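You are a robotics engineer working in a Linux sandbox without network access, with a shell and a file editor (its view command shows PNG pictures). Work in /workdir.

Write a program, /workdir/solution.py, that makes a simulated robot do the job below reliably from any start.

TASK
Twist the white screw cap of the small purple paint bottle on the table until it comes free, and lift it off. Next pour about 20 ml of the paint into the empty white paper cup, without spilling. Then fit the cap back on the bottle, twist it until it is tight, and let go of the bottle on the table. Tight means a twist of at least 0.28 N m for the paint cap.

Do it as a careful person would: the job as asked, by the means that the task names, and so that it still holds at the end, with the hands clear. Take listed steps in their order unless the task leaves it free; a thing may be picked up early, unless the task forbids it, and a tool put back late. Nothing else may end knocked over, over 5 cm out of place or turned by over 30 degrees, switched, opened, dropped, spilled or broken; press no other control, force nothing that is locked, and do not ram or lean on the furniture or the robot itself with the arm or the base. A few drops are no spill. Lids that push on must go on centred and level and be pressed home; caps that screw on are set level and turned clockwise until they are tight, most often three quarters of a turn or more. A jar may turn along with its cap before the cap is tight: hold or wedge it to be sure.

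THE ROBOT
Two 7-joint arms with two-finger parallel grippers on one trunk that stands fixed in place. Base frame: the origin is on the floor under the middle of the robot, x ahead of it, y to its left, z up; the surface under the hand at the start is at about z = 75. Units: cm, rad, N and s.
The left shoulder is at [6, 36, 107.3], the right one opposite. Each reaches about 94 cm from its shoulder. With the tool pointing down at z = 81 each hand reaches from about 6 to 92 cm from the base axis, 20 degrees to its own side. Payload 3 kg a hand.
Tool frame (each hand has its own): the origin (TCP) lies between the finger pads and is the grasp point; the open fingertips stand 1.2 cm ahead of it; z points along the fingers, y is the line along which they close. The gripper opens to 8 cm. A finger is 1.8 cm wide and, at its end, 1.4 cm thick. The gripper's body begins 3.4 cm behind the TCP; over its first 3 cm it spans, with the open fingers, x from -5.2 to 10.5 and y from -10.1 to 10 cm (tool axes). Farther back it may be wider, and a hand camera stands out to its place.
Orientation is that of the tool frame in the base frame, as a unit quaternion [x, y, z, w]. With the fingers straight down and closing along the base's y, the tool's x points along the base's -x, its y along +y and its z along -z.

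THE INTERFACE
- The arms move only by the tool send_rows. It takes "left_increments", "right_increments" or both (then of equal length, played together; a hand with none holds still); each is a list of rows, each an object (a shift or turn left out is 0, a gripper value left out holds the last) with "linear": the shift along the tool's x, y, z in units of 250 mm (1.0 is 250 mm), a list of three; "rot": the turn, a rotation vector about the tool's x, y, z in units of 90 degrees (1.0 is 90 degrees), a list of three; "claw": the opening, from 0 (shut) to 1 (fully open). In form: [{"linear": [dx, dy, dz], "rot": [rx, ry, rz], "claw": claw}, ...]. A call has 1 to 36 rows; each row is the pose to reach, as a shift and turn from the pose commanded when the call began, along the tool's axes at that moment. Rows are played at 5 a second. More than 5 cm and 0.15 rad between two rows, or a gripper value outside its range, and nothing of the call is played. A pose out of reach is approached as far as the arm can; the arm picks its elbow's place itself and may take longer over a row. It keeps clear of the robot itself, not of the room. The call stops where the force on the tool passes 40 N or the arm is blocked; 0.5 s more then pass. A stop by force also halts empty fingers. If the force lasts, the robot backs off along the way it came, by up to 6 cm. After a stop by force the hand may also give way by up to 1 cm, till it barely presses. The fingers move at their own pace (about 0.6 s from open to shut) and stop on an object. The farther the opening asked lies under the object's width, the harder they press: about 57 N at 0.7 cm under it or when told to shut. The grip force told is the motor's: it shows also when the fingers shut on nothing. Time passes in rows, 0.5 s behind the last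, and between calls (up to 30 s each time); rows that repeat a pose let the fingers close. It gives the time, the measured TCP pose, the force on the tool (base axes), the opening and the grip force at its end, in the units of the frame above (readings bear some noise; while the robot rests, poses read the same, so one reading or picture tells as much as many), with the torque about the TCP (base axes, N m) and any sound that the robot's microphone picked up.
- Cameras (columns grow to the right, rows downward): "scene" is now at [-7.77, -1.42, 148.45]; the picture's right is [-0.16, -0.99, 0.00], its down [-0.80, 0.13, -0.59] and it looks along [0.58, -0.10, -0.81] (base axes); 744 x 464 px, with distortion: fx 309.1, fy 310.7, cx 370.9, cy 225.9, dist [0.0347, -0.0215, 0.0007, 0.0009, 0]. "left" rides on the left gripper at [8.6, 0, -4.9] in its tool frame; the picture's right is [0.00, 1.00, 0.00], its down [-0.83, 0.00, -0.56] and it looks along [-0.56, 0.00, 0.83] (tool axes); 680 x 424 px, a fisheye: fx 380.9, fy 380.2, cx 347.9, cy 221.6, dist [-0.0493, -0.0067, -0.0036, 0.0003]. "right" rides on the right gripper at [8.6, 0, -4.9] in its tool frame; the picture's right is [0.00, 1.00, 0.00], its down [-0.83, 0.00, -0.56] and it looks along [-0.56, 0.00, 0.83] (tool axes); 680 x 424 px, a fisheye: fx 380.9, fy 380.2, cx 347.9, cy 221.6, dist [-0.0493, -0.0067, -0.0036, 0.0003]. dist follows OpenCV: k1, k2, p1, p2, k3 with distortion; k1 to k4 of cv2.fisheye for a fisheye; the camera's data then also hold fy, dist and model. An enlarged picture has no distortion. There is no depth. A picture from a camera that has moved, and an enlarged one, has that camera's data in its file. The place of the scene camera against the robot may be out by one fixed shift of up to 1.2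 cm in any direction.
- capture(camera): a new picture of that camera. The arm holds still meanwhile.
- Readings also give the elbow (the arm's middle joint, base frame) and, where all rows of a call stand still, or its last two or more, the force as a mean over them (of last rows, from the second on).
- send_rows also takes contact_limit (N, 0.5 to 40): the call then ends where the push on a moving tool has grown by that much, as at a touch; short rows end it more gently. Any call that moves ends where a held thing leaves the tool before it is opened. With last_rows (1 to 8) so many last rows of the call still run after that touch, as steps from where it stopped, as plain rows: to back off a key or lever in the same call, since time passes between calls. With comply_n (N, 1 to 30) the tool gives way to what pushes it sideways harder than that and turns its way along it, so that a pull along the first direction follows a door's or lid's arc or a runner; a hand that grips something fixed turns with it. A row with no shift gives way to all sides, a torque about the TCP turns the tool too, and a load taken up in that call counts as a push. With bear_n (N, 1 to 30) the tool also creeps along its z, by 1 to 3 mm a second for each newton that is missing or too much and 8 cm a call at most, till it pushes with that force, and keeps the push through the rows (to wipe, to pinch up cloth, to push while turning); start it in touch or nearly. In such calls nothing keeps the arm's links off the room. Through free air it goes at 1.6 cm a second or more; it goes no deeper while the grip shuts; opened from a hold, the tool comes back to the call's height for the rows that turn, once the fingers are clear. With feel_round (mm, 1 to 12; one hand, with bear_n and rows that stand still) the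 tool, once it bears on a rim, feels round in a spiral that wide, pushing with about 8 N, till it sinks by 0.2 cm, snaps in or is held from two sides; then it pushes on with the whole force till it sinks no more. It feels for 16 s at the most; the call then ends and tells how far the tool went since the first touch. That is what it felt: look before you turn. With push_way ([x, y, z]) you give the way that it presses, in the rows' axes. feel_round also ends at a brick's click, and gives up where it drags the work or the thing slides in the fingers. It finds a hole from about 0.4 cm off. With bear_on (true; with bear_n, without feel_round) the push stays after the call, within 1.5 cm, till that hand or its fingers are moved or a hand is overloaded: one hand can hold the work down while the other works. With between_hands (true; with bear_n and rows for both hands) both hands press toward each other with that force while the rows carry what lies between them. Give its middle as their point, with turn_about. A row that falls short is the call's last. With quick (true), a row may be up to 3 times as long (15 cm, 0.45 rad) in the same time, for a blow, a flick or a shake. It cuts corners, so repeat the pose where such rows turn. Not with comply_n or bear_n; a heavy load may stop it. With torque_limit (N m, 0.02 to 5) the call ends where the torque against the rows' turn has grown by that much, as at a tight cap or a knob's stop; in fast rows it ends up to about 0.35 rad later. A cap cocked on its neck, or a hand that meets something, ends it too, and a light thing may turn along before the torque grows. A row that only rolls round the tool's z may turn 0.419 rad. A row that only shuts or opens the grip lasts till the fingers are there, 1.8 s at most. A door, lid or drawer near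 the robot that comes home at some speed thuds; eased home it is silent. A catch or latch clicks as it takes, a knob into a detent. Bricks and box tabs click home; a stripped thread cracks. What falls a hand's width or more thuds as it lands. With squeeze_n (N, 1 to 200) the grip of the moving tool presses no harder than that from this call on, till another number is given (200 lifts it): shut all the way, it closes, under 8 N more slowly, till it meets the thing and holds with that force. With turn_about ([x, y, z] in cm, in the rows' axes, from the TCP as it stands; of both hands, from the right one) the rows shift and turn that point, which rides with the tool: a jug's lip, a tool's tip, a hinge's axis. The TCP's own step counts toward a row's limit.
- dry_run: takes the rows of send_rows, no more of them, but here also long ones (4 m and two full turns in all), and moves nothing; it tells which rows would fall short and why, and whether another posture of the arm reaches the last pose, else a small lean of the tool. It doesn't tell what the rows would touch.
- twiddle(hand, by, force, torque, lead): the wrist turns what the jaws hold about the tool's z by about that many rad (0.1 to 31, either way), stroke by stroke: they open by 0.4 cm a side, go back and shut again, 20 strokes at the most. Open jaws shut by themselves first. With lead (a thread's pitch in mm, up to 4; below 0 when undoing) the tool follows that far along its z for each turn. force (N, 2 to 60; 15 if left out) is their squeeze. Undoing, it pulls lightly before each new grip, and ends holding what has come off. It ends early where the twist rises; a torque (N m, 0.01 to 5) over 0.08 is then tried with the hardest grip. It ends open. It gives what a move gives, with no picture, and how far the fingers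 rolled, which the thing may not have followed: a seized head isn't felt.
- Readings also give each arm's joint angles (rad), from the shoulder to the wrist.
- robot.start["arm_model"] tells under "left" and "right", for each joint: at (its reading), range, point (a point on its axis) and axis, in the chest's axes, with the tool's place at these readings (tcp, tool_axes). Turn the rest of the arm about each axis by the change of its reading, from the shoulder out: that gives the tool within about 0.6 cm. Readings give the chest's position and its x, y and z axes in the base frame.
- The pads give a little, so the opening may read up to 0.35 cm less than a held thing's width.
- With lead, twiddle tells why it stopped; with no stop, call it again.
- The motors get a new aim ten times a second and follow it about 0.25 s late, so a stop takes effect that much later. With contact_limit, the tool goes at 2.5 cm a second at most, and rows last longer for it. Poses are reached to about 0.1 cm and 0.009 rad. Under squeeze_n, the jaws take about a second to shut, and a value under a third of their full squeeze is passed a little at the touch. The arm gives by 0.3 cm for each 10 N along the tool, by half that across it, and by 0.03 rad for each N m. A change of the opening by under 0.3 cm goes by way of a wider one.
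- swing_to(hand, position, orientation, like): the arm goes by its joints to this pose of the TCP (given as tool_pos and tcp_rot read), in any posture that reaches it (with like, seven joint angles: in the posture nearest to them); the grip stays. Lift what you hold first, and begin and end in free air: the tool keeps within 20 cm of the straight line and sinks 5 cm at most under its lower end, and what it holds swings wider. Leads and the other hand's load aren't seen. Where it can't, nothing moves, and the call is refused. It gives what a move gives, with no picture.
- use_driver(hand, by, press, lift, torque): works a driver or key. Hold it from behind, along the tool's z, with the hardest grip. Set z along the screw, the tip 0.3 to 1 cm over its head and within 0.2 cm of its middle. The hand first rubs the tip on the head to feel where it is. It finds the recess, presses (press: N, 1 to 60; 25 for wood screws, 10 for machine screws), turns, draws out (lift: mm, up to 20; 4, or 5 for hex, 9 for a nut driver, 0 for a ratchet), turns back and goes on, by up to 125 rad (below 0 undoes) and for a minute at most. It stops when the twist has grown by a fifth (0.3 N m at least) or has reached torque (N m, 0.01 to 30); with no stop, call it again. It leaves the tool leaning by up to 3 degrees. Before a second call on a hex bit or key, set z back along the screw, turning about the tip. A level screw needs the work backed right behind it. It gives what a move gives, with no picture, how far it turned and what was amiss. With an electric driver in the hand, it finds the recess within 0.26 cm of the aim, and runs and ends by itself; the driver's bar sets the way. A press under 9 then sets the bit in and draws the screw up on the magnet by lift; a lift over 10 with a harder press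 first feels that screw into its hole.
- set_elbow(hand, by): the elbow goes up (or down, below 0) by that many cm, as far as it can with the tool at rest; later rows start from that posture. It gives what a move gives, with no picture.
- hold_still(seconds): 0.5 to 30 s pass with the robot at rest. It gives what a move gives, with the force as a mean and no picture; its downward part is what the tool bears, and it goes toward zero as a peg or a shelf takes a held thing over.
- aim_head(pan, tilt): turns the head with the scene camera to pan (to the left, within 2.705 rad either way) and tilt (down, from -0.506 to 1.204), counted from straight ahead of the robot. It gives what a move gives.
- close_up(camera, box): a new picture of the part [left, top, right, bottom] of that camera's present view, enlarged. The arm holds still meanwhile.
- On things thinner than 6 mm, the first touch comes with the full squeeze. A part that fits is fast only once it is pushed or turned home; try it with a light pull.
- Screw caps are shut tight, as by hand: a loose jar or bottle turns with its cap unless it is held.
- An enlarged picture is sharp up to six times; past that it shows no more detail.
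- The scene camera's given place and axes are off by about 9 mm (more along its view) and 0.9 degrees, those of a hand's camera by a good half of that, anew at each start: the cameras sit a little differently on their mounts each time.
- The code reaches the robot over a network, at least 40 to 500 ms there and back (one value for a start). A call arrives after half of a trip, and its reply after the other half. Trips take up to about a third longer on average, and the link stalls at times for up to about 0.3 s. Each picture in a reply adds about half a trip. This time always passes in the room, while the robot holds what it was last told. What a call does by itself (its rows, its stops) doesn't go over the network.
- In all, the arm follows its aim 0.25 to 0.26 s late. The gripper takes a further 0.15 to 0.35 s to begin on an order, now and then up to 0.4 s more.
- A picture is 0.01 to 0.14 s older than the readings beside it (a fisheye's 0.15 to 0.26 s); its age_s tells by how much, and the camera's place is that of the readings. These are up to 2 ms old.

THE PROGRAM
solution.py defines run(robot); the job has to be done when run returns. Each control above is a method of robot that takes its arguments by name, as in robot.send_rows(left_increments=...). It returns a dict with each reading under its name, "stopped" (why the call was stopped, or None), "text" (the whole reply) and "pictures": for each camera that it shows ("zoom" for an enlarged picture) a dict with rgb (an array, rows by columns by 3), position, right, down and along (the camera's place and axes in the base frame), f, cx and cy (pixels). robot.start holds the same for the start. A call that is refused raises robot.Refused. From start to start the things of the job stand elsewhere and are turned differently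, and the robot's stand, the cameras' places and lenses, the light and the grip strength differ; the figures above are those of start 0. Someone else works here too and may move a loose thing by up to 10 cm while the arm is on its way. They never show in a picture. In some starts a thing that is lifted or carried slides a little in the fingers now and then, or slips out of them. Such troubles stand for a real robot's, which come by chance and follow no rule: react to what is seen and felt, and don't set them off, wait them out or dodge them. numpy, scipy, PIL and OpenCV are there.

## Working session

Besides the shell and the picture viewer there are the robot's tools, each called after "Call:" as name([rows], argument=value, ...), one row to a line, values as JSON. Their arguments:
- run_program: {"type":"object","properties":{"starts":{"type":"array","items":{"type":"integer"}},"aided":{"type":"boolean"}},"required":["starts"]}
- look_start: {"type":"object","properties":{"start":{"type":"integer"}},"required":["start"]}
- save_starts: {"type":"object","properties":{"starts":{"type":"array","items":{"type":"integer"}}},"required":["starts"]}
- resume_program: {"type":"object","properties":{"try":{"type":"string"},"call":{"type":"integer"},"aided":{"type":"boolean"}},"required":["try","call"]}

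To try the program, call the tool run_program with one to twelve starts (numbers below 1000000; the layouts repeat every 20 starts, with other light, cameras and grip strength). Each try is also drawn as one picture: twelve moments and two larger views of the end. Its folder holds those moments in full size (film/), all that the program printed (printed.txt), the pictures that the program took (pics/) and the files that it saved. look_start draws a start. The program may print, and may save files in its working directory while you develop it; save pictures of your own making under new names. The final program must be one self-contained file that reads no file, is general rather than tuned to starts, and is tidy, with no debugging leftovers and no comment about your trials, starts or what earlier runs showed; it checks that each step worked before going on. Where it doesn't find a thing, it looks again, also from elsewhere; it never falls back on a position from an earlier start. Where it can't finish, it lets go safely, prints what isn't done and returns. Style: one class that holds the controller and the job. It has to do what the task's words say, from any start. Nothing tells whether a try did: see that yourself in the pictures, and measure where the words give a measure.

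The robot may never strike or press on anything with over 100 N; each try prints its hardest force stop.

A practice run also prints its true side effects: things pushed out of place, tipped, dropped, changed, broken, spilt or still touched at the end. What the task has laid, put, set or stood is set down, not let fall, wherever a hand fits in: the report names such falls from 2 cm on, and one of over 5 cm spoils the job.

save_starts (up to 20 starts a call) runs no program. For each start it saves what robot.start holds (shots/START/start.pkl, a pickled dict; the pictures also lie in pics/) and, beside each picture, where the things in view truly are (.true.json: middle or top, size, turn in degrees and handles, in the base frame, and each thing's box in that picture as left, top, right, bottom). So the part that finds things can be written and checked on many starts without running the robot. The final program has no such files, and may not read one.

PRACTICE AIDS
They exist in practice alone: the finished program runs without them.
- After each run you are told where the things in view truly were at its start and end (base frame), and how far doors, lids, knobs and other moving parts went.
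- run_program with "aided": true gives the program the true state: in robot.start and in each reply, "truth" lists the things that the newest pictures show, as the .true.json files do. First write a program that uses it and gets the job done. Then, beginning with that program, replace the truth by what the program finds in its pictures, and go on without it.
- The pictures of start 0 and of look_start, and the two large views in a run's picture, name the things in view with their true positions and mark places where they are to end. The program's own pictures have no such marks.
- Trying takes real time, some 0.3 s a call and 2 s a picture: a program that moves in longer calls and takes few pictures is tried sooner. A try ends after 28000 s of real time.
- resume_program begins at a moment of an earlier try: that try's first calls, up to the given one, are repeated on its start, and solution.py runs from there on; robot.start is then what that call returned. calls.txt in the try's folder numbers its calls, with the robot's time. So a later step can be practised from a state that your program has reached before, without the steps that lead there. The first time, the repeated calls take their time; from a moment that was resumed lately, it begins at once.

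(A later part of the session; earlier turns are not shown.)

```bash
cd /workdir; ls; ls runs | tail -20; wc -l dev/main.py; sed -n 1,420p dev/main.py
```

```text
dev
pics
runs
shots
solution.py
start0
011_start23
011_start24
011_start25
011_start26
011_start28
011_start29
011_start30
011_start31
011_start32
011_start34
012_start13
012_start21
012_start23
012_start24
012_start25
012_start28
012_start29
012_start30
012_start32
012_start7
880 dev/main.py
"""Open the purple paint bottle, pour about 20 ml into the white cup and screw the cap back on.

The right hand lifts the bottle by its cap and the left hand takes it round the middle, so that the
cap is turned in the air. The right hand lays the cap down and watches the level in the cup while
the left hand pours. Things are found by laying their outlines over the pictures.
Units: cm, N and s; headings, yaws and tilts are in degrees, other angles in rad.
"""
from collections import namedtuple

import cv2
import numpy as np
from scipy.spatial.transform import Rotation

UP = np.array([0.0, 0.0, 1.0])
TABLE = 75.0
SIDE = {"left": 1, "right": -1}
SHOULDER = {hand: np.array([6.0, 36.0 * side]) for hand, side in SIDE.items()}
DOWNWARD_REACH = 78.0
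WORK_CENTRE, WORK_HALF = np.array([64.0, 0.0, TABLE]), (36, 42)

# Heights on the bottle, from its foot.
BODY_GRIP, CAP_SEAT, MOUTH, TOP_GRIP = 3.5, 7.52, 8.73, 9.0
BODY_RADIUS, MOUTH_RADIUS = 1.7, 1.0
THREAD_PITCH = 0.4
LEAST_TURN = 3.8  # a cap that binds sooner than this is cocked
TIGHT_TORQUE, LEAST_TORQUE = 0.43, 0.33
STROKE_YAWS = (-66, 240)  # the right wrist's range over the holder
STATION_HEIGHT = 10.0
CAP_PLACE, CAP_YAW = np.array([0.0, -18.0, 0.0]), 180  # where the cap is laid, from the station

CUP_HEIGHT, CUP_FLOOR, CUP_RADIUS, CUP_TAPER = 7.1, 0.38, 2.18, 0.121
PAINT_DOME = 0.22  # thick paint is this much deeper than its edge shows
DOSE = 20.0
READY_TILT, FIRST_TILT, MOST_TILT = 60, 78, 110


class Setback(Exception):
    """A step did not work and may be tried again."""


# A body of revolution: its marks, the foot of its axis and the way of its axis.
Thing = namedtuple("Thing", "shape base axis")


def lies(thing):
    return abs(thing.axis[2]) < 0.5


def grip_point(thing):
    return thing.base + (BODY_GRIP if lies(thing) else TOP_GRIP) * thing.axis


# ---------------------------------------------------------------- geometry


def unit(vector):
    return vector / (np.linalg.norm(vector, axis=-1, keepdims=True) + 1e-12)


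def heading(degrees):
    return np.array([np.cos(np.radians(degrees)), np.sin(np.radians(degrees)), 0.0])


def turn(vector):
    return Rotation.from_rotvec(vector).as_matrix()


def frame(z, x):
    """Tool axes with the fingers along z and the camera's side as near to x as can be."""
    x = unit(x - z * (x @ z))
    return np.column_stack([x, np.cross(z, x), z])


def from_above(yaw, axis=UP):
    return frame(-axis, -heading(yaw))


def at_height(point, z):
    return np.array([point[0], point[1], z])


def grid(centre, half, step):
    x, y = np.meshgrid(*(np.arange(-h, h + step / 2, step) for h in np.broadcast_to(half, 2)))
    return centre + np.stack([x, y, np.zeros_like(x)], -1).reshape(-1, 3)


# The left hand holds the bottle from the side, with its camera below, out of the right hand's way.
HOLDING = frame(heading(-90), -UP)
POUR_WAY = heading(-110)
POURING = frame(POUR_WAY, -UP) @ turn([np.radians(-35), 0, 0])
WATCHING = frame(unit(0.84 * heading(35) - UP), -UP) @ turn([0, 0, np.radians(172)])
CAMERA_ON_TOOL = np.array([8.6, 0.0, -4.9])
# Joint angles of a parked arm.
DOWNWARD_POSTURE = [0.0, -0.45, -0.1, 2.5, 0.0, 1.1, -0.15]
HOLDING_POSTURE = [-0.2, 0.2, -0.45, 2.3, 1.05, 2.0, -2.65]


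# ---------------------------------------------------------------- shapes
# A mark is a point of a body: height, radius, angle from the side that faces the camera, slope of
# the wall, whether it lies on the silhouette, and how much an edge, purple or grey counts there.


def ring(height, radius, first=0, last=180, edge=1.0, purple=0.0, grey=0.0):
    angles = np.radians(np.arange(first + 7.5, last, 15))
    return [(height, radius, side * a, 0, 0, edge, purple, grey) for a in angles for side in (-1, 1)]


def tint(height, radius, first=0, last=180, **colour):
    return ring(height, radius, first, last, edge=0, **colour)


def flank(low, low_radius, high, high_radius, count):
    slope = (high_radius - low_radius) / (high - low)
    heights = low + (np.arange(count) + 0.5) * (high - low) / count
    return [(h, low_radius + slope * (h - low), side, slope, 1, 1, 0, 0) for h in heights for side in (-1, 1)]


BODY_MARKS = (
    flank(0.1, 1.7, 6.4, 1.7, 14)
    + flank(6.5, 1.68, 7.0, 1.53, 2)
    + [mark for height in (0.1, 0.6, 1.97, 3.18, 5.77) for mark in ring(height, 1.69, 0, 75)]
    + [mark for band in ((2.6, 1.7), (6.3, 1.7), (7.0, 1.5)) for mark in tint(*band, 0, 60, purple=1)]
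    + [mark for label in (1.3, 4.5) for mark in tint(label, 1.7, 0, 60, purple=-1)]
    + tint(6.4, 2.3, 75, 105, purple=-2)
)
CAP_TOP = CAP_SEAT + 1.46
CAP_MARKS = flank(CAP_SEAT, 1.35, CAP_TOP, 1.35, 5) + ring(CAP_SEAT, 1.33, 0, 75) + ring(CAP_TOP, 1.33)
SHUT_BOTTLE = np.array(BODY_MARKS + CAP_MARKS + tint(CAP_TOP, 0.7, purple=-0.5))
OPEN_BOTTLE = np.array(BODY_MARKS + flank(8.0, 0.98, 8.6, 0.98, 3) + ring(MOUTH, 0.96))
NECK = np.array(tint(MOUTH - 0.9, 0.4, purple=1))
# The loose cap keeps the bottle's heights, so its base is where the bottle's foot would be.
CAP = np.array(CAP_MARKS + tint(CAP_TOP, 0.8, grey=0.7) + tint(CAP_SEAT + 0.7, 2.4, grey=-0.3))
CAP_ON_TABLE = TABLE - CAP_SEAT - 0.1
CUP = np.array(flank(0, CUP_RADIUS, 6.5, 3.0, 14) + ring(0, 2.22, 0, 75) + ring(6.93, 3.1, edge=2))
CUP_LINING = np.array([m for h in (3.5, 4.5, 5.5, 6.3) for m in tint(h, CUP_RADIUS + CUP_TAPER * h, 105)])


# ---------------------------------------------------------------- pictures


def camera_axes(picture):
    return np.column_stack([picture[key] for key in ("right", "down", "along")])


def remount(picture, mount):
    """The picture with its camera shifted and turned, in its own axes, by the six numbers of mount."""
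    axes = camera_axes(picture)
    right, down, along = (axes @ turn(mount[3:])).T
    return dict(picture, position=picture["position"] + axes @ mount[:3], right=right, down=down, along=along)


def to_pixels(picture, points):
    """Pixels of points given in the camera's axes."""
    x, y, z = np.moveaxis(points, -1, 0)
    radius = np.hypot(x, y) + 1e-9
    if picture.get("model") == "fisheye":
        spread, terms = np.arctan2(radius, z), picture["dist"]
    else:
        spread, terms = np.minimum(radius / np.maximum(z, 1e-3), 1.8), picture.get("dist", ())[:2]
    scale = spread * np.polyval([*terms[::-1], 1], spread**2) / radius
    fx, fy = picture["f"], picture.get("fy", picture["f"])
    return np.stack([picture["cx"] + fx * x * scale, picture["cy"] + fy * y * scale], -1)


def project(picture, points):
    return to_pixels(picture, (points - picture["position"]) @ camera_axes(picture))


def sample(image, pixels):
    return cv2.remap(image, pixels.astype(np.float32), None, cv2.INTER_LINEAR)


def blur(image, pixels):
    return cv2.GaussianBlur(image, (0, 0), pixels)


def log_colours(picture):
    return np.log(blur(np.float32(picture["rgb"]), 1) + 6)


def cues(picture):
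    """For each pixel: the doubled direction of an edge (two numbers), how purple and how grey it is."""
    colours = log_colours(picture)
    red, green, blue = np.moveaxis(colours, -1, 0)
    dy, dx = np.gradient(np.dstack([colours.mean(2), red - blue, red + blue - 2 * green]), axis=(0, 1))
    xx, yy, xy = (dx * dx).sum(2), (dy * dy).sum(2), (dx * dy).sum(2)
    strength = xx + yy + 0.02**2
    purple = np.clip((np.minimum(blue - green, 2 * (red - green)) - 0.1) / 0.2, 0, 1)
    grey = np.clip(1 - np.ptp(colours, axis=2), 0, 1)
    return np.dstack([(yy - xx) / strength, -2 * xy / strength, purple, grey])


def trace(picture, things, mounts=None):
    """Pixels of a shape's marks, and the ways of its outline there, for many poses at once."""
    axes = camera_axes(picture)
    base = np.atleast_2d(things.base - picture["position"]) @ axes
    axis = np.broadcast_to(things.axis, base.shape) @ axes
    if mounts is not None:
        base = base - mounts[:, :3]
        base, axis = base - np.cross(mounts[:, 3:], base), axis - np.cross(mounts[:, 3:], axis)
    above = -(base * axis).sum(1, keepdims=True)
    front = -base - above * axis
    away = np.linalg.norm(front, axis=1, keepdims=True) + 1e-9
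    local = np.stack([front / away, np.cross(axis, front / away), axis], 1)
    height, radius, angle, slope, on_flank = things.shape.T[:5]
    grazing = np.arccos(np.clip((radius + slope * (above - height)) / away, -1, 1))
    angle = np.where(on_flank, angle * grazing, angle)
    cos, sin, one = np.cos(angle), np.sin(angle), np.ones_like(angle)
    points = base[:, None] + np.dstack([radius * cos, radius * sin, height * one]) @ local
    along = np.where(on_flank[:, None], np.dstack([slope * cos, slope * sin, one]), np.dstack([-sin, cos, 0 * one]))
    pixels = to_pixels(picture, points)
    return pixels, unit(to_pixels(picture, points + 0.02 * along @ local) - pixels)


def agreement(picture, cue, things, mounts=None):
    """How well each pose of a shape matches the picture: 0 for chance, 1 for a perfect match."""
    pixels, way = trace(picture, things, mounts)
    seen = sample(cue, pixels)
    u, v = way[..., 0], way[..., 1]
    edge = seen[..., 0] * (u * u - v * v) + seen[..., 1] * 2 * u * v
    weights = things.shape.T[5:]
    return (edge @ weights[0] + seen[..., 2] @ weights[1] + seen[..., 3] @ weights[2]) / weights.clip(0).sum()


def pixels_per_cm(picture):
    return picture["f"] / (picture["position"][2] - TABLE)


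def search(picture, things, step):
    """Agreement of each of very many poses on the table, which lie step apart."""
    cue = blur(cues(picture), max(0.8, 0.3 * step * pixels_per_cm(picture)))
    axes = np.broadcast_to(things.axis, things.base.shape)
    pixels = project(picture, things.base + axes * things.shape[:, 0].mean())
    in_view = np.flatnonzero(((pixels > 0) & (pixels < cue.shape[1::-1])).all(1))
    scores = np.zeros(len(axes))
    for first in range(0, len(in_view), 1500):
        part = in_view[first : first + 1500]
        scores[part] = agreement(picture, cue, Thing(things.shape, things.base[part], axes[part]))
    return scores


def refine(pictures, thing, shift, lean=(0, 0, 0), mount=(0,) * 6, axes=np.eye(3)):
    """Fit a thing's pose, and perhaps the camera's mount, to pictures by the cross-entropy method.

    shift and lean (along and about axes) and mount tell how far each may well be off.
    Returns the thing, its agreement with the worst picture and the mount's correction.
    """
    spread = np.r_[shift, lean, mount]
    scales = np.diag(spread)[spread > 0]
    middle = thing.shape[:, 0].mean()

    def posed(trials):
        change = trials @ scales
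        axis = unit(thing.axis + np.cross(change[:, 3:6] @ axes.T, thing.axis))
        base = thing.base + change[:, :3] @ axes.T + middle * (thing.axis - axis)
        return Thing(thing.shape, base, axis), change[:, 6:]

    rng, size = np.random.default_rng(0), len(scales)
    views = [(picture, cues(picture)) for picture in pictures]
    mean, covariance = np.zeros(size), np.eye(size)
    for pixels in np.geomspace(6, 1, 6 + 2 * size):
        trials = rng.multivariate_normal(mean, covariance, 50 * size)
        scores = np.array([agreement(picture, blur(cue, pixels), *posed(trials)) for picture, cue in views])
        order = np.argsort(0.002 * (trials**2).sum(1) - scores.mean(0))
        best = trials[order[: len(order) // 8]] - mean
        mean, covariance = mean + best.mean(0), 0.25 * covariance + 0.75 * best.T @ best / len(best)
    fitted, mounts = posed(mean[None])
    return Thing(thing.shape, fitted.base[0], fitted.axis[0]), scores[:, order[0]].min(), mounts[0]


def matches(picture, things, step, count):
    """The best few of very many poses on the table, each fitted closely and with its agreement."""
    scores = search(picture, things, step)
    axes = np.broadcast_to(things.axis, things.base.shape)
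    for _ in range(count):
        best = scores.argmax()
        if scores[best] < 0.25:
            return
        rough = Thing(things.shape, things.base[best], axes[best])
        scores[(np.linalg.norm(things.base - rough.base, axis=1) < 3) & (axes @ rough.axis > 0.8)] = 0
        thing, match, _ = refine([picture], rough, (0.3, 0.3, 0.05), (0, 0, 0.08 * lies(rough)))
        yield thing._replace(base=at_height(thing.base, rough.base[2])), match


def best_of(candidates, least):
    thing, match = max(candidates, key=lambda candidate: candidate[1], default=(None, 0))
    return thing if match > least else None


def find_bottle(picture, shape, centre=WORK_CENTRE, half=WORK_HALF):
    """The bottle, standing or lying on the table, or None."""
    feet = grid(at_height(centre, TABLE), half, 0.5)
    middles = feet + BODY_RADIUS * UP
    purple = blur(cues(picture)[..., 2], 0.8 * pixels_per_cm(picture))
    middles = middles[sample(purple, project(picture, middles)[None])[0] > 0.2]
    ways = np.array([heading(degrees) for degrees in range(0, 360, 8)])
    lying = (middles[:, None] - BODY_GRIP * ways).reshape(-1, 3)
    axes = np.vstack([np.tile(UP, (len(feet), 1)), np.tile(ways, (len(middles), 1))])
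    return best_of(matches(picture, Thing(shape, np.vstack([feet, lying]), axes), 0.5, 4), 0.53)


def find_cap(picture, centre=WORK_CENTRE, half=WORK_HALF):
    return best_of(matches(picture, Thing(CAP, grid(at_height(centre, CAP_ON_TABLE), half, 0.3), UP), 0.3, 4), 0.6)


def find_cup(picture, centre=WORK_CENTRE, half=WORK_HALF):
    """Of the things shaped like a paper cup, the white one, or None."""
    colours = log_colours(picture)
    light = colours.mean(2)
    pale = colours[(np.ptp(colours, axis=2) < 0.35) & (light > np.median(light))]
    cast = np.median(pale[:, 0] - pale[:, 1]) if len(pale) else 0.0

    def off_white(cup):
        lining = np.median(sample(colours, trace(picture, cup._replace(shape=CUP_LINING))[0])[0], axis=0)
        brightness = np.exp(lining.mean() - np.percentile(light, 90))
        return 4 * max(0, abs(lining[0] - lining[1] - cast) - 0.04) + max(0, 0.6 - brightness, brightness - 1)

    cups = matches(picture, Thing(CUP, grid(at_height(centre, TABLE + 0.25), half, 0.5), UP), 0.5, 8)
    return best_of(((cup, match - off_white(cup)) for cup, match in cups), 0.5)


def cup_wall(picture, cup):
    """Heights up the cup's far wall, and the log colours at them along a fan of lines."""
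    heights = np.arange(-0.4, 4, 0.02)
    far = cup.base - picture["position"]
    ways = np.array([heading(np.degrees(np.arctan2(far[1], far[0])) + side) for side in range(-40, 41, 5)])
    points = cup.base + ways[:, None] * (CUP_RADIUS + CUP_TAPER * heights)[:, None] + np.outer(heights, UP)
    return heights, sample(log_colours(picture), project(picture, points))


def floor_height(picture, cup):
    """Where the empty cup's bright floor meets its wall."""
    heights, colours = cup_wall(picture, cup)
    light = np.median(colours.mean(2), axis=0)
    drop = (light[:-6] - light[6:]) * np.exp(-(((heights[3:-3] - CUP_FLOOR) / 0.45) ** 2))
    return heights[3 + drop.argmax()] if drop.max() > 0.03 else CUP_FLOOR


def paint_volume(picture, cup, floor):
    """Millilitres in the cup, from where the purple ends on its wall."""
    heights, colours = cup_wall(picture, cup)
    purple = colours @ np.array([1, -2, 1])
    drop = purple[:, :-10] - purple[:, 10:]
    painted = purple[:, :25].mean(1) - np.median(purple[:, -50:]) > 0.25
    if painted.mean() < 0.5:
        return 0.0
    edge = np.median(heights[5 + drop[painted].argmax(1)])
    return np.pi * (CUP_RADIUS + CUP_TAPER * edge / 2) ** 2 * max(0, edge - floor + PAINT_DOME)


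class PaintJob:
    """The robot's controller and the steps of the job."""

    def __init__(self, robot):
        self.robot = robot
        self.readings = dict(robot.start)
        self.mounts = {camera: np.zeros(6) for camera in ("left", "right", "scene")}
        self.loads = {}  # hand -> the thing that it holds, in its tool frame
        self.load_widths = {}
        self.bottle_shape = SHUT_BOTTLE
        self.station = None  # where the bottle's foot is while both hands work on it
        self.cup = None
        self.cup_floor = None
        self.undone = []

    # ------------------------------------------------------------ controller

    def call(self, control, **arguments):
        """Use a control, keep its readings and notice a thing that has left the fingers."""
        try:
            reply = getattr(self.robot, control)(**arguments)
        except self.robot.Refused as refusal:
            raise Setback(f"{control} was refused ({refusal})") from refusal
        self.readings.update(reply)
        for hand in list(self.loads):
            if self.readings[f"{hand}_width"] < self.load_widths[hand] - 0.6:
                del self.loads[hand]
                raise Setback(f"the {hand} hand lost what it held")
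        return reply

    def pose(self, hand):
        return np.array(self.readings[f"{hand}_tool_pos"]), Rotation.from_quat(self.readings[f"{hand}_tcp_rot"]).as_matrix()

    def play(self, hand, poses, **limits):
        """Go through poses of the base frame. Returns why the robot stopped early, or None."""
        for first in range(0, len(poses), 36):
            origin, axes = self.pose(hand)
            rows = [
                {
                    "linear": ((position - origin) @ axes / 25).tolist(),
                    "rot": (Rotation.from_matrix(axes.T @ rotation).as_rotvec() / (np.pi / 2)).tolist(),
                }
                for position, rotation in poses[first : first + 36]
            ]
            stopped = self.call("send_rows", **{f"{hand}_increments": rows}, **limits)["stopped"]
            if stopped:
                return stopped
        return None

    def line(self, hand, position, rotation, step, twist=0.13):
        """Poses along a straight line, turning the way that the wrist has room for."""
        origin, axes = self.pose(hand)
        change = Rotation.from_matrix(axes.T @ rotation).as_rotvec()
        wrist = self.readings[f"{hand}_joint angles"][6] - SIDE[hand] * change[2]
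        wrist_middle = np.mean(self.robot.start["arm_model"][hand]["range"][6])
        if abs(change[2]) > 0.7 and abs(wrist - wrist_middle) > np.pi:
            change *= 1 - 2 * np.pi / np.linalg.norm(change)
        count = 1 + int(max(np.linalg.norm(position - origin) / step, np.linalg.norm(change) / twist))
        return [(origin + (position - origin) * k / count, axes @ turn(change * k / count)) for k in range(1, count + 1)]

    def follow(self, hand, poses, slack=1.5):
        """Go through poses in free air and check that the last one was reached."""
        stopped = self.play(hand, poses)
        if stopped or np.linalg.norm(self.pose(hand)[0] - poses[-1][0]) > slack:
            raise Setback(f"the {hand} hand did not get where it was sent ({stopped or 'out of reach'})")

    def move(self, hand, position, rotation=None, exact=False, slack=1.5):
        """Move in a straight line and come to rest; more gently with a load."""
        origin, axes = self.pose(hand)
        rotation = axes if rotation is None else rotation
```

```bash
cd /workdir; sed -n 420,1000p dev/main.py
```

```text
        rotation = axes if rotation is None else rotation
        step = 2.0 if hand in self.loads else 3.5
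        twist = 0.07 if hand == "left" and hand in self.loads else 0.13
        rest = [(position, rotation)] * 3
        if np.linalg.norm(position - origin) > 0.3 or not np.allclose(rotation, axes, atol=0.02):
            self.follow(hand, self.line(hand, position, rotation, step, twist) + rest, slack)
        if exact and np.linalg.norm(self.pose(hand)[0] - position) > 0.08:
            self.follow(hand, rest)

    def shift(self, hand, by):
        self.move(hand, self.pose(hand)[0] + by)

    def rise(self, hand, height):
        """Go straight up until the tool is at least this high over the table."""
        missing = TABLE + height - self.pose(hand)[0][2]
        if missing > 0.5:
            self.shift(hand, missing * UP)

    def touch(self, hand, position, force, step=0.15):
        """Creep towards a position. Returns whether something resisted with that force on the way."""
        rotation = self.pose(hand)[1]
        poses = self.line(hand, position, rotation, step) + [(position, rotation)] * 2
        return self.play(hand, poses, contact_limit=force) is not None

    def roll(self, angle, **limits):
        """Turn the right hand along the thread. Returns how far it turned and whether it was stopped."""
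        origin, axes = self.pose("right")
        angles = np.linspace(0, angle, 2 + int(abs(angle) / 0.1))[1:]
        poses = [(origin + axes[:, 2] * THREAD_PITCH * a / (2 * np.pi), axes @ turn([0, 0, a])) for a in angles]
        stopped = self.play("right", poses, **limits)
        rest = (axes @ turn([0, 0, angle / 2])).T @ self.pose("right")[1]
        return angle / 2 + Rotation.from_matrix(rest).as_rotvec()[2], stopped is not None

    def grip(self, hand, thing):
        """Shut the fingers on a thing, which centres it between them."""
        self.call("send_rows", **{f"{hand}_increments": [{"claw": 0}]}, squeeze_n=200)
        self.load_widths[hand] = self.readings[f"{hand}_width"]
        if not 1.7 < self.load_widths[hand] < 3.9:
            self.release(hand, 0.7)
            raise Setback(f"the {hand} hand missed its grip")
        self.note_load(hand, thing)
        shape, base, axis = self.loads[hand]
        self.loads[hand] = Thing(shape, base * (1, 0, 1), unit(axis * (1, 0, 1)))

    def release(self, hand, opening=1.0):
        self.loads.pop(hand, None)
        if abs(self.readings[f"{hand}_width"] - 8 * opening) > 0.3:
            self.call("send_rows", **{f"{hand}_increments": [{"claw": opening}]})

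    def note_load(self, hand, thing):
        origin, axes = self.pose(hand)
        self.loads[hand] = Thing(thing.shape, (thing.base - origin) @ axes, thing.axis @ axes)

    def load(self, hand):
        """What the hand holds, in the base frame."""
        origin, axes = self.pose(hand)
        shape, base, axis = self.loads[hand]
        return Thing(shape, origin + axes @ base, axes @ axis)

    def look(self, camera):
        return remount(self.call("capture", camera=camera)["pictures"][camera], self.mounts[camera])

    def look_closer(self, camera, box):
        return remount(self.call("close_up", camera=camera, box=box)["pictures"]["zoom"], self.mounts[camera])

    def check_slide(self, hand, picture):
        """See how far the hand's load has slid along its own axis."""
        thing = self.load(hand)
        axes = frame(thing.axis, self.pose(hand)[1][:, 1])
        seen, match, _ = refine([picture], thing, (0.04, 0.04, 0.5), axes=axes)
        if match > 0.35:
            self.note_load(hand, thing._replace(base=thing.base + (seen.base - thing.base) @ thing.axis * thing.axis))

    # ------------------------------------------------------------ getting about

    def park(self, hand, downward=False):
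        """Take a hand up and out to its own side. The left one ends ready to hold, unless told otherwise."""
        position, axes = self.pose(hand)
        sideways = hand == "left" and axes[2, 2] > -0.9
        if sideways and self.station is not None and np.linalg.norm(position - self.station) < 10:
            self.shift(hand, (0, 12, 1.5))
        self.rise(hand, 20)
        place = np.array([45, 42 * SIDE[hand], TABLE + 31])
        self.move(hand, place, HOLDING if sideways else from_above(0))
        holder = hand == "left" and not downward
        rotation, posture = (HOLDING, HOLDING_POSTURE) if holder else (from_above(0), DOWNWARD_POSTURE)
        if not np.allclose(self.readings[f"{hand}_joint angles"], posture, atol=0.4):
            orientation = Rotation.from_matrix(rotation).as_quat().tolist()
            self.call("swing_to", hand=hand, position=place.tolist(), orientation=orientation, like=posture)

    def sightings(self, find):
        """Whatever find sees in one view after another: from the head, then from the right hand."""
        for pan, tilt in ((0, 0.8), (0, 1.05), (0.4, 0.8), (-0.4, 0.8)):
            self.park("right")
            self.park("left")
            if not np.allclose(self.readings["head pan, tilt"], (pan, tilt), atol=0.05):
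                self.call("aim_head", pan=pan, tilt=tilt)
                self.call("hold_still", seconds=0.5)
            if thing := find(self.look_closer("scene", [242, 140, 502, 302])):
                yield thing
        for y, yaw in ((-22, 0), (-22, 120), (8, 120), (8, 0)):
            self.rise("right", 20)
            self.move("right", np.array([54, y, TABLE + 28]), from_above(yaw))
            if thing := find(self.look("right")):
                yield thing

    def look_for(self, name, find, confirm=None):
        """The first sighting that a closer look confirms."""
        for sighting in self.sightings(find):
            if thing := confirm(sighting) if confirm else sighting:
                return thing
        raise Setback(f"the {name} was not found")

    # ------------------------------------------------------------ taking and setting down

    def pick_up(self, hand, thing):
        """Come down over a thing on the table, look once more, grip it and lift it."""
        point = grip_point(thing)
        rotation = frame(-UP, -thing.axis if lies(thing) else self.pose(hand)[1][:, 0])
        self.move(hand, at_height(point, self.pose(hand)[0][2]), rotation)
        self.move(hand, point + 4 * UP, rotation)
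        blocked = self.touch(hand, point + 0.3 * UP, 8, step=0.5)
        seen, match, _ = refine([self.look(hand)], thing, (0.2, 0.2, 0))
        if blocked or match < 0.4 or np.linalg.norm(seen.base - thing.base) > 0.4:
            self.shift(hand, 5 * UP)
            raise Setback("the thing to be picked up is no longer between the fingers")
        self.move(hand, point, rotation, exact=True)
        self.grip(hand, thing)
        self.shift(hand, 2 * UP)

    def set_down(self, hand, place, rotation):
        """Put what hangs in the fingers on the table, by touch, and let go of it."""
        thing = self.load(hand)
        level = CAP_ON_TABLE if thing.shape is CAP else TABLE + BODY_RADIUS * lies(thing)
        target = at_height(place, level) - rotation @ self.loads[hand].base
        self.move(hand, at_height(target, self.pose(hand)[0][2]), rotation)
        self.move(hand, target + 1.6 * UP, rotation)
        if not self.touch(hand, target - 1.0 * UP, 3, step=0.2):
            raise Setback("the table was not felt")
        self.release(hand)
        self.rise(hand, 23)

    def survey_bottle(self, hand, bottle):
        """Circle over the bottle, to find both its place and how the hand's camera is mounted."""
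        pictures = []
        for height, yaw in ((25, 30), (13, 70), (13, -14), (13, -98)):
            x, y = grip_point(bottle)[:2] - SHOULDER[hand]
            rotation = from_above(np.degrees(np.arctan2(y, x)) - SIDE[hand] * yaw)
            self.move(hand, at_height(grip_point(bottle), TABLE + height), rotation)
            pictures.append(self.look(hand))
            bottle = find_bottle(pictures[-1], bottle.shape, grip_point(bottle), 14)
            if bottle is None:
                raise Setback("the bottle is no longer where it was seen")
        lean = (0, 0, 0.05 * lies(bottle))
        bottle, match, mount = refine(pictures, bottle, (0.6, 0.6, 0), lean, (0.4, 0.4, 0.8, 0.008, 0.008, 0.008))
        if match < 0.6:
            raise Setback("the views of the bottle disagree")
        self.mounts[hand] += mount
        return bottle

    def fetch_bottle(self):
        """Get the bottle off the table: standing, with the right hand, or lying, with the left.

        If it is out of that hand's reach, the other hand first brings it nearer.
        """
        while not self.loads:
            bottle = self.look_for("bottle", lambda picture: find_bottle(picture, self.bottle_shape))
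            taker, helper = ("left", "right") if lies(bottle) else ("right", "left")
            hand = taker if np.linalg.norm(grip_point(bottle)[:2] - SHOULDER[taker]) < DOWNWARD_REACH else helper
            self.park(hand, downward=True)
            self.release(hand)
            bottle = self.survey_bottle(hand, bottle)
            if lies(bottle) and bottle.shape is OPEN_BOTTLE:
                self.undone.append("the open bottle fell over, so paint may be spilt")
            if self.station is None:
                x = np.clip(min(bottle.base[0] - 7, self.cup.base[0] - 19), 40, 55)
                self.station = np.array([x, 0.0, TABLE + STATION_HEIGHT])
            self.pick_up(hand, bottle)
            if (hand == "left") != lies(bottle):
                self.set_down(hand, self.station, self.pose(hand)[1])
            elif hand == "left":
                self.park(hand)

    def lay_cap_down(self):
        if "right" in self.loads and self.loads["right"].shape is CAP:
            self.rise("right", STATION_HEIGHT + TOP_GRIP + 2.5)
            self.set_down("right", self.station + CAP_PLACE, from_above(CAP_YAW))

    def approach_cap(self, cap):
        """Come down over where the cap should be. Returns the cap as seen from there, or None."""
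        for height in (15, 7):
            if np.linalg.norm((cap.base - self.station - CAP_PLACE)[:2]) > 3:
                self.park("left")
            self.move("right", at_height(cap.base, TABLE + height), from_above(CAP_YAW))
            cap = find_cap(self.look("right"), cap.base, 12)
            if cap is None:
                break
        return cap

    def fetch_cap(self):
        place = self.station + CAP_PLACE
        self.release("right")
        self.move("right", at_height(place, self.pose("right")[0][2]))
        cap = self.approach_cap(Thing(CAP, place, UP)) or self.look_for("cap", find_cap, self.approach_cap)
        self.pick_up("right", cap)

    # ------------------------------------------------------------ work with both hands

    def hold_bottle(self):
        """See to it that the left hand has the bottle round its middle."""
        self.fetch_bottle()
        if "left" in self.loads:
            return
        self.release("left")
        self.move("right", self.station + TOP_GRIP * UP, from_above(STROKE_YAWS[0]))
        self.move("left", self.station + (0, 9, BODY_GRIP), HOLDING)
        self.check_slide("right", self.look("right"))
        bottle = self.load("right")
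        self.move("left", bottle.base + BODY_GRIP * bottle.axis, HOLDING, exact=True)
        self.grip("left", bottle)

    def meet_at_station(self):
        """Bring the held bottle to the station, with the right hand high enough to pass over it."""
        self.rise("right", STATION_HEIGHT + TOP_GRIP + 3.5)
        if np.linalg.norm(self.load("left").base - self.station) > 3:
            self.move("right", at_height(self.station + CAP_PLACE, self.pose("right")[0][2]), from_above(CAP_YAW))
            self.park("left")
            self.move("left", self.station - HOLDING @ self.loads["left"].base, HOLDING)

    def over_bottle(self, height, yaw, exact=False):
        """Put the right hand on the held bottle's axis, this far above its grip on the shut cap."""
        bottle = self.load("left")
        rotation = from_above(yaw, bottle.axis)
        offset = self.loads["right"].base if "right" in self.loads else (0, 0, TOP_GRIP)
        self.move("right", bottle.base + height * bottle.axis - rotation @ offset, rotation, exact)

    def name_bottle(self, shape):
        self.bottle_shape = shape
        self.loads = {hand: thing._replace(shape=shape) for hand, thing in self.loads.items()}

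    def inspect_bottle(self):
        """See from two sides whether the cap is on the held bottle, and how the bottle sits in the hand."""
        if "right" in self.loads:
            self.release("right", 0.7)
        self.meet_at_station()
        pictures = []
        for yaw in (90, 180):
            self.over_bottle(4, yaw)
            pictures.append(self.look("right"))
        neck = self.load("left")._replace(shape=NECK)
        bare = np.mean([agreement(picture, cues(picture), neck) for picture in pictures]) > 0.3
        self.name_bottle(OPEN_BOTTLE if bare else SHUT_BOTTLE)
        axes = self.pose("left")[1]
        bottle, match, _ = refine(pictures, self.load("left"), (0.6, 0.1, 0.4), (0, 0.04 * bare, 0), axes=axes)
        if match > 0.4:
            self.note_load("left", bottle)
        elif bare:
            raise Setback("the bottle's mouth was not made out")

    def grip_top(self, yaw):
        """Have the right hand hold the top of the held bottle squarely, at this yaw."""
        position, rotation = self.pose("right")
        deep = "right" in self.loads and abs(self.loads["right"].base[2] - TOP_GRIP) < 0.35
        if deep and np.allclose(rotation, from_above(yaw), atol=0.15):
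            return
        self.release("right", 0.6)
        if np.linalg.norm(grip_point(self.load("left")) - position) > 2.5:
            self.over_bottle(3, yaw)
        self.over_bottle(0.1, yaw, exact=True)
        self.grip("right", self.load("left"))

    def pull_cap(self):
        """Pull lightly at the bottle's top. Returns whether the cap came off."""
        if self.touch("right", self.pose("right")[0] + 2.4 * self.load("left").axis, 4, step=0.25):
            return False
        self.name_bottle(OPEN_BOTTLE)
        self.loads["right"] = self.loads["right"]._replace(shape=CAP)
        return True

    def unscrew(self):
        for _ in range(3):
            self.grip_top(STROKE_YAWS[0])
            self.roll(-np.radians(np.ptp(STROKE_YAWS)))
            if self.pull_cap():
                return
        raise Setback("the cap does not come free")

    def uncap(self):
        """See to it that the left hand holds the bottle with its neck bare, and the right hand is free."""
        self.lay_cap_down()
        self.hold_bottle()
        if "right" not in self.loads or self.bottle_shape is OPEN_BOTTLE:
            self.inspect_bottle()
        if self.bottle_shape is SHUT_BOTTLE:
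            self.unscrew()
            self.lay_cap_down()
            self.inspect_bottle()
        if self.bottle_shape is SHUT_BOTTLE:
            raise Setback("the cap is still on the bottle")

    def cap_gap(self):
        """How far the held cap is above where it sits when it is shut."""
        bottle = self.load("left")
        return (self.load("right").base - bottle.base) @ bottle.axis

    def seat_cap(self):
        """Set the cap level on the neck; if it lands on the lip, feel for the way down."""
        self.meet_at_station()
        self.over_bottle(3.5, STROKE_YAWS[1])
        self.check_slide("right", self.look("right"))
        self.over_bottle(1.8, STROKE_YAWS[1], exact=True)
        touched = self.touch("right", self.pose("right")[0] - 2.8 * self.load("left").axis, 4, step=0.12)
        if touched and self.cap_gap() > 0.6:
            self.call("send_rows", right_increments=[{}] * 3, bear_n=5, feel_round=4)
        if not touched or self.cap_gap() > 0.7:
            raise Setback("the cap did not go over the neck")

    def screw_on(self):
        """Turn the seated cap until it binds, then in small steps until the twist shows that it is tight."""
        self.name_bottle(SHUT_BOTTLE)
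        turned, binds = 0.0, False
        while not binds and turned < 4 * np.pi:
            self.grip_top(STROKE_YAWS[1])
            angle, binds = self.roll(np.radians(np.ptp(STROKE_YAWS)), torque_limit=0.2)
            turned += angle
        twists = [0.0]
        while binds and turned > LEAST_TURN and max(twists) < TIGHT_TORQUE and len(twists) < 16:
            self.roll(0.04)
            twists.append((self.readings["right_ft_torque"][2] - self.readings["left_ft_torque"][2]) / 2)
        if max(twists) < LEAST_TORQUE:
            self.unscrew()
            raise Setback(f"the cap did not run true on its thread ({np.degrees(turned):.0f} degrees turned)")
        print(f"The cap is tight: {max(twists):.2f} N m after {np.degrees(turned):.0f} degrees.")

    # ------------------------------------------------------------ pouring

    def watch_cup(self, cup):
        """Put the right hand's camera where it sees into the cup. Returns the cup as seen from there, or None."""
        for height in (24, 18, 18):
            eye = cup.base + (0, -11.5, CUP_HEIGHT + height)
            self.move("right", eye - WATCHING @ CAMERA_ON_TOOL, WATCHING, slack=5)
            expected, cup = cup, find_cup(self.look("right"), cup.base, 16)
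            if cup is None or (height == 18 and np.linalg.norm(cup.base - expected.base) < 1):
                return cup
        return None

    def pouring_pose(self, tilt):
        """The left hand's pose with the bottle's lip over the cup and its foot clear of the rim."""
        cos, sin = heading(tilt)[:2]
        rotation = turn(np.cross(UP, POUR_WAY) * np.radians(tilt)) @ POURING
        lip = self.cup.base + 0.6 * POUR_WAY + (CUP_HEIGHT + max(2.4, 1.3 + MOUTH * cos)) * UP
        _, base, axis = self.loads["left"]
        return lip - MOUTH_RADIUS * (cos * POUR_WAY - sin * UP) - rotation @ (base + MOUTH * axis), rotation

    def tip(self, start, end):
        tilts = np.linspace(start, end, 2 + int(abs(end - start) / 7))[1:]
        self.follow("left", [self.pouring_pose(tilt) for tilt in tilts])

    def measure_paint(self, box):
        picture = self.look_closer("right", box)
        if agreement(picture, blur(cues(picture), 3), self.cup)[0] < 0.2:
            raise Setback("the cup is no longer under the bottle")
        if self.cup_floor is None:
            self.cup_floor = floor_height(picture, self.cup)
        return paint_volume(picture, self.cup, self.cup_floor)

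    def dose(self, box, volume):
        """Tip the bottle further while the paint runs too slowly, and right it just before the dose is in."""
        tilt, goal, flow, clock = READY_TILT, FIRST_TILT, 0.0, self.readings["clock"]
        try:
            while volume + 0.4 * flow < DOSE - 1 and tilt < MOST_TILT:
                self.tip(tilt, goal)
                tilt, earlier, volume = goal, volume, self.measure_paint(box)
                flow = (flow + max(0, volume - earlier) / (self.readings["clock"] - clock)) / 2
                clock = self.readings["clock"]
                goal = tilt + np.clip(0.2 * (DOSE - volume - 3 * flow), 0.6, 4)
        finally:
            if "left" in self.loads:
                self.tip(goal, READY_TILT)
        self.call("hold_still", seconds=2)  # the last drops fall into the cup
        return self.measure_paint(box)

    # ------------------------------------------------------------ the steps of the job

    def open_bottle(self):
        if self.cup is None:
            self.cup = self.look_for("white cup", find_cup)
        self.uncap()

    def pour(self):
        if "left" not in self.loads:
            self.uncap()
        self.park("left")
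        self.cup = self.watch_cup(self.cup) or self.look_for("white cup", find_cup, self.watch_cup)
        position, rotation = self.pouring_pose(READY_TILT)
        self.move("left", position + 5 * UP - 3 * POUR_WAY, rotation)
        self.move("left", position, rotation)
        picture = self.look("right")
        self.check_slide("left", picture)
        u, v = np.clip(project(picture, self.cup.base + 6 * UP), 75, np.array(picture["rgb"].shape[1::-1]) - 75)
        box = [int(u) - 75, int(v) - 75, int(u) + 75, int(v) + 75]
        volume = self.measure_paint(box)
        for _ in range(2):
            if volume < DOSE - 2:
                volume = self.dose(box, volume)
        if volume < DOSE - 2:
            raise Setback(f"only {volume:.0f} ml came out")
        print(f"Poured {volume:.1f} ml.")

    def close_bottle(self):
        self.uncap()
        self.fetch_cap()
        self.seat_cap()
        self.screw_on()

    def stand_bottle(self):
        self.lay_cap_down()
        self.fetch_bottle()
        if "right" not in self.loads:
            self.inspect_bottle()
            self.grip_top(90)
            if self.pull_cap():
                raise Setback("the cap is too loose to carry the bottle")
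        if "left" in self.loads:
            self.release("left")
            self.shift("left", (0, 14, 1.5))
        self.set_down("right", self.station, frame(-UP, self.pose("right")[1][:, 0]))
        bottle = find_bottle(self.look("right"), self.bottle_shape, self.station, 16)
        if bottle is None or lies(bottle):
            raise Setback("the bottle is not seen standing")

    def withdraw(self):
        for hand in ("right", "left"):
            if hand not in self.loads:
                self.release(hand)
                self.park(hand)

    def attempt(self, step, failure):
        """Do a step, starting it anew after each setback. Returns whether it was done."""
        for _ in range(8):
            try:
                step()
                return True
            except Setback as setback:
                print(f"Setback: {setback}.")
        self.undone.append(failure)
        return False

    def run(self):
        opened = self.attempt(self.open_bottle, "the bottle was not opened and no paint was poured")
        if opened:
            self.attempt(self.pour, "the 20 ml were not poured")
            self.attempt(self.close_bottle, "the cap is not screwed on tight")
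        if opened or self.loads:
            self.attempt(self.stand_bottle, "the bottle does not stand on the table")
        self.attempt(self.withdraw, "the hands are not clear")
        print(f"Not done: {'; '.join(self.undone)}." if self.undone else "The job is done.")


def run(robot):
    PaintJob(robot).run()
```

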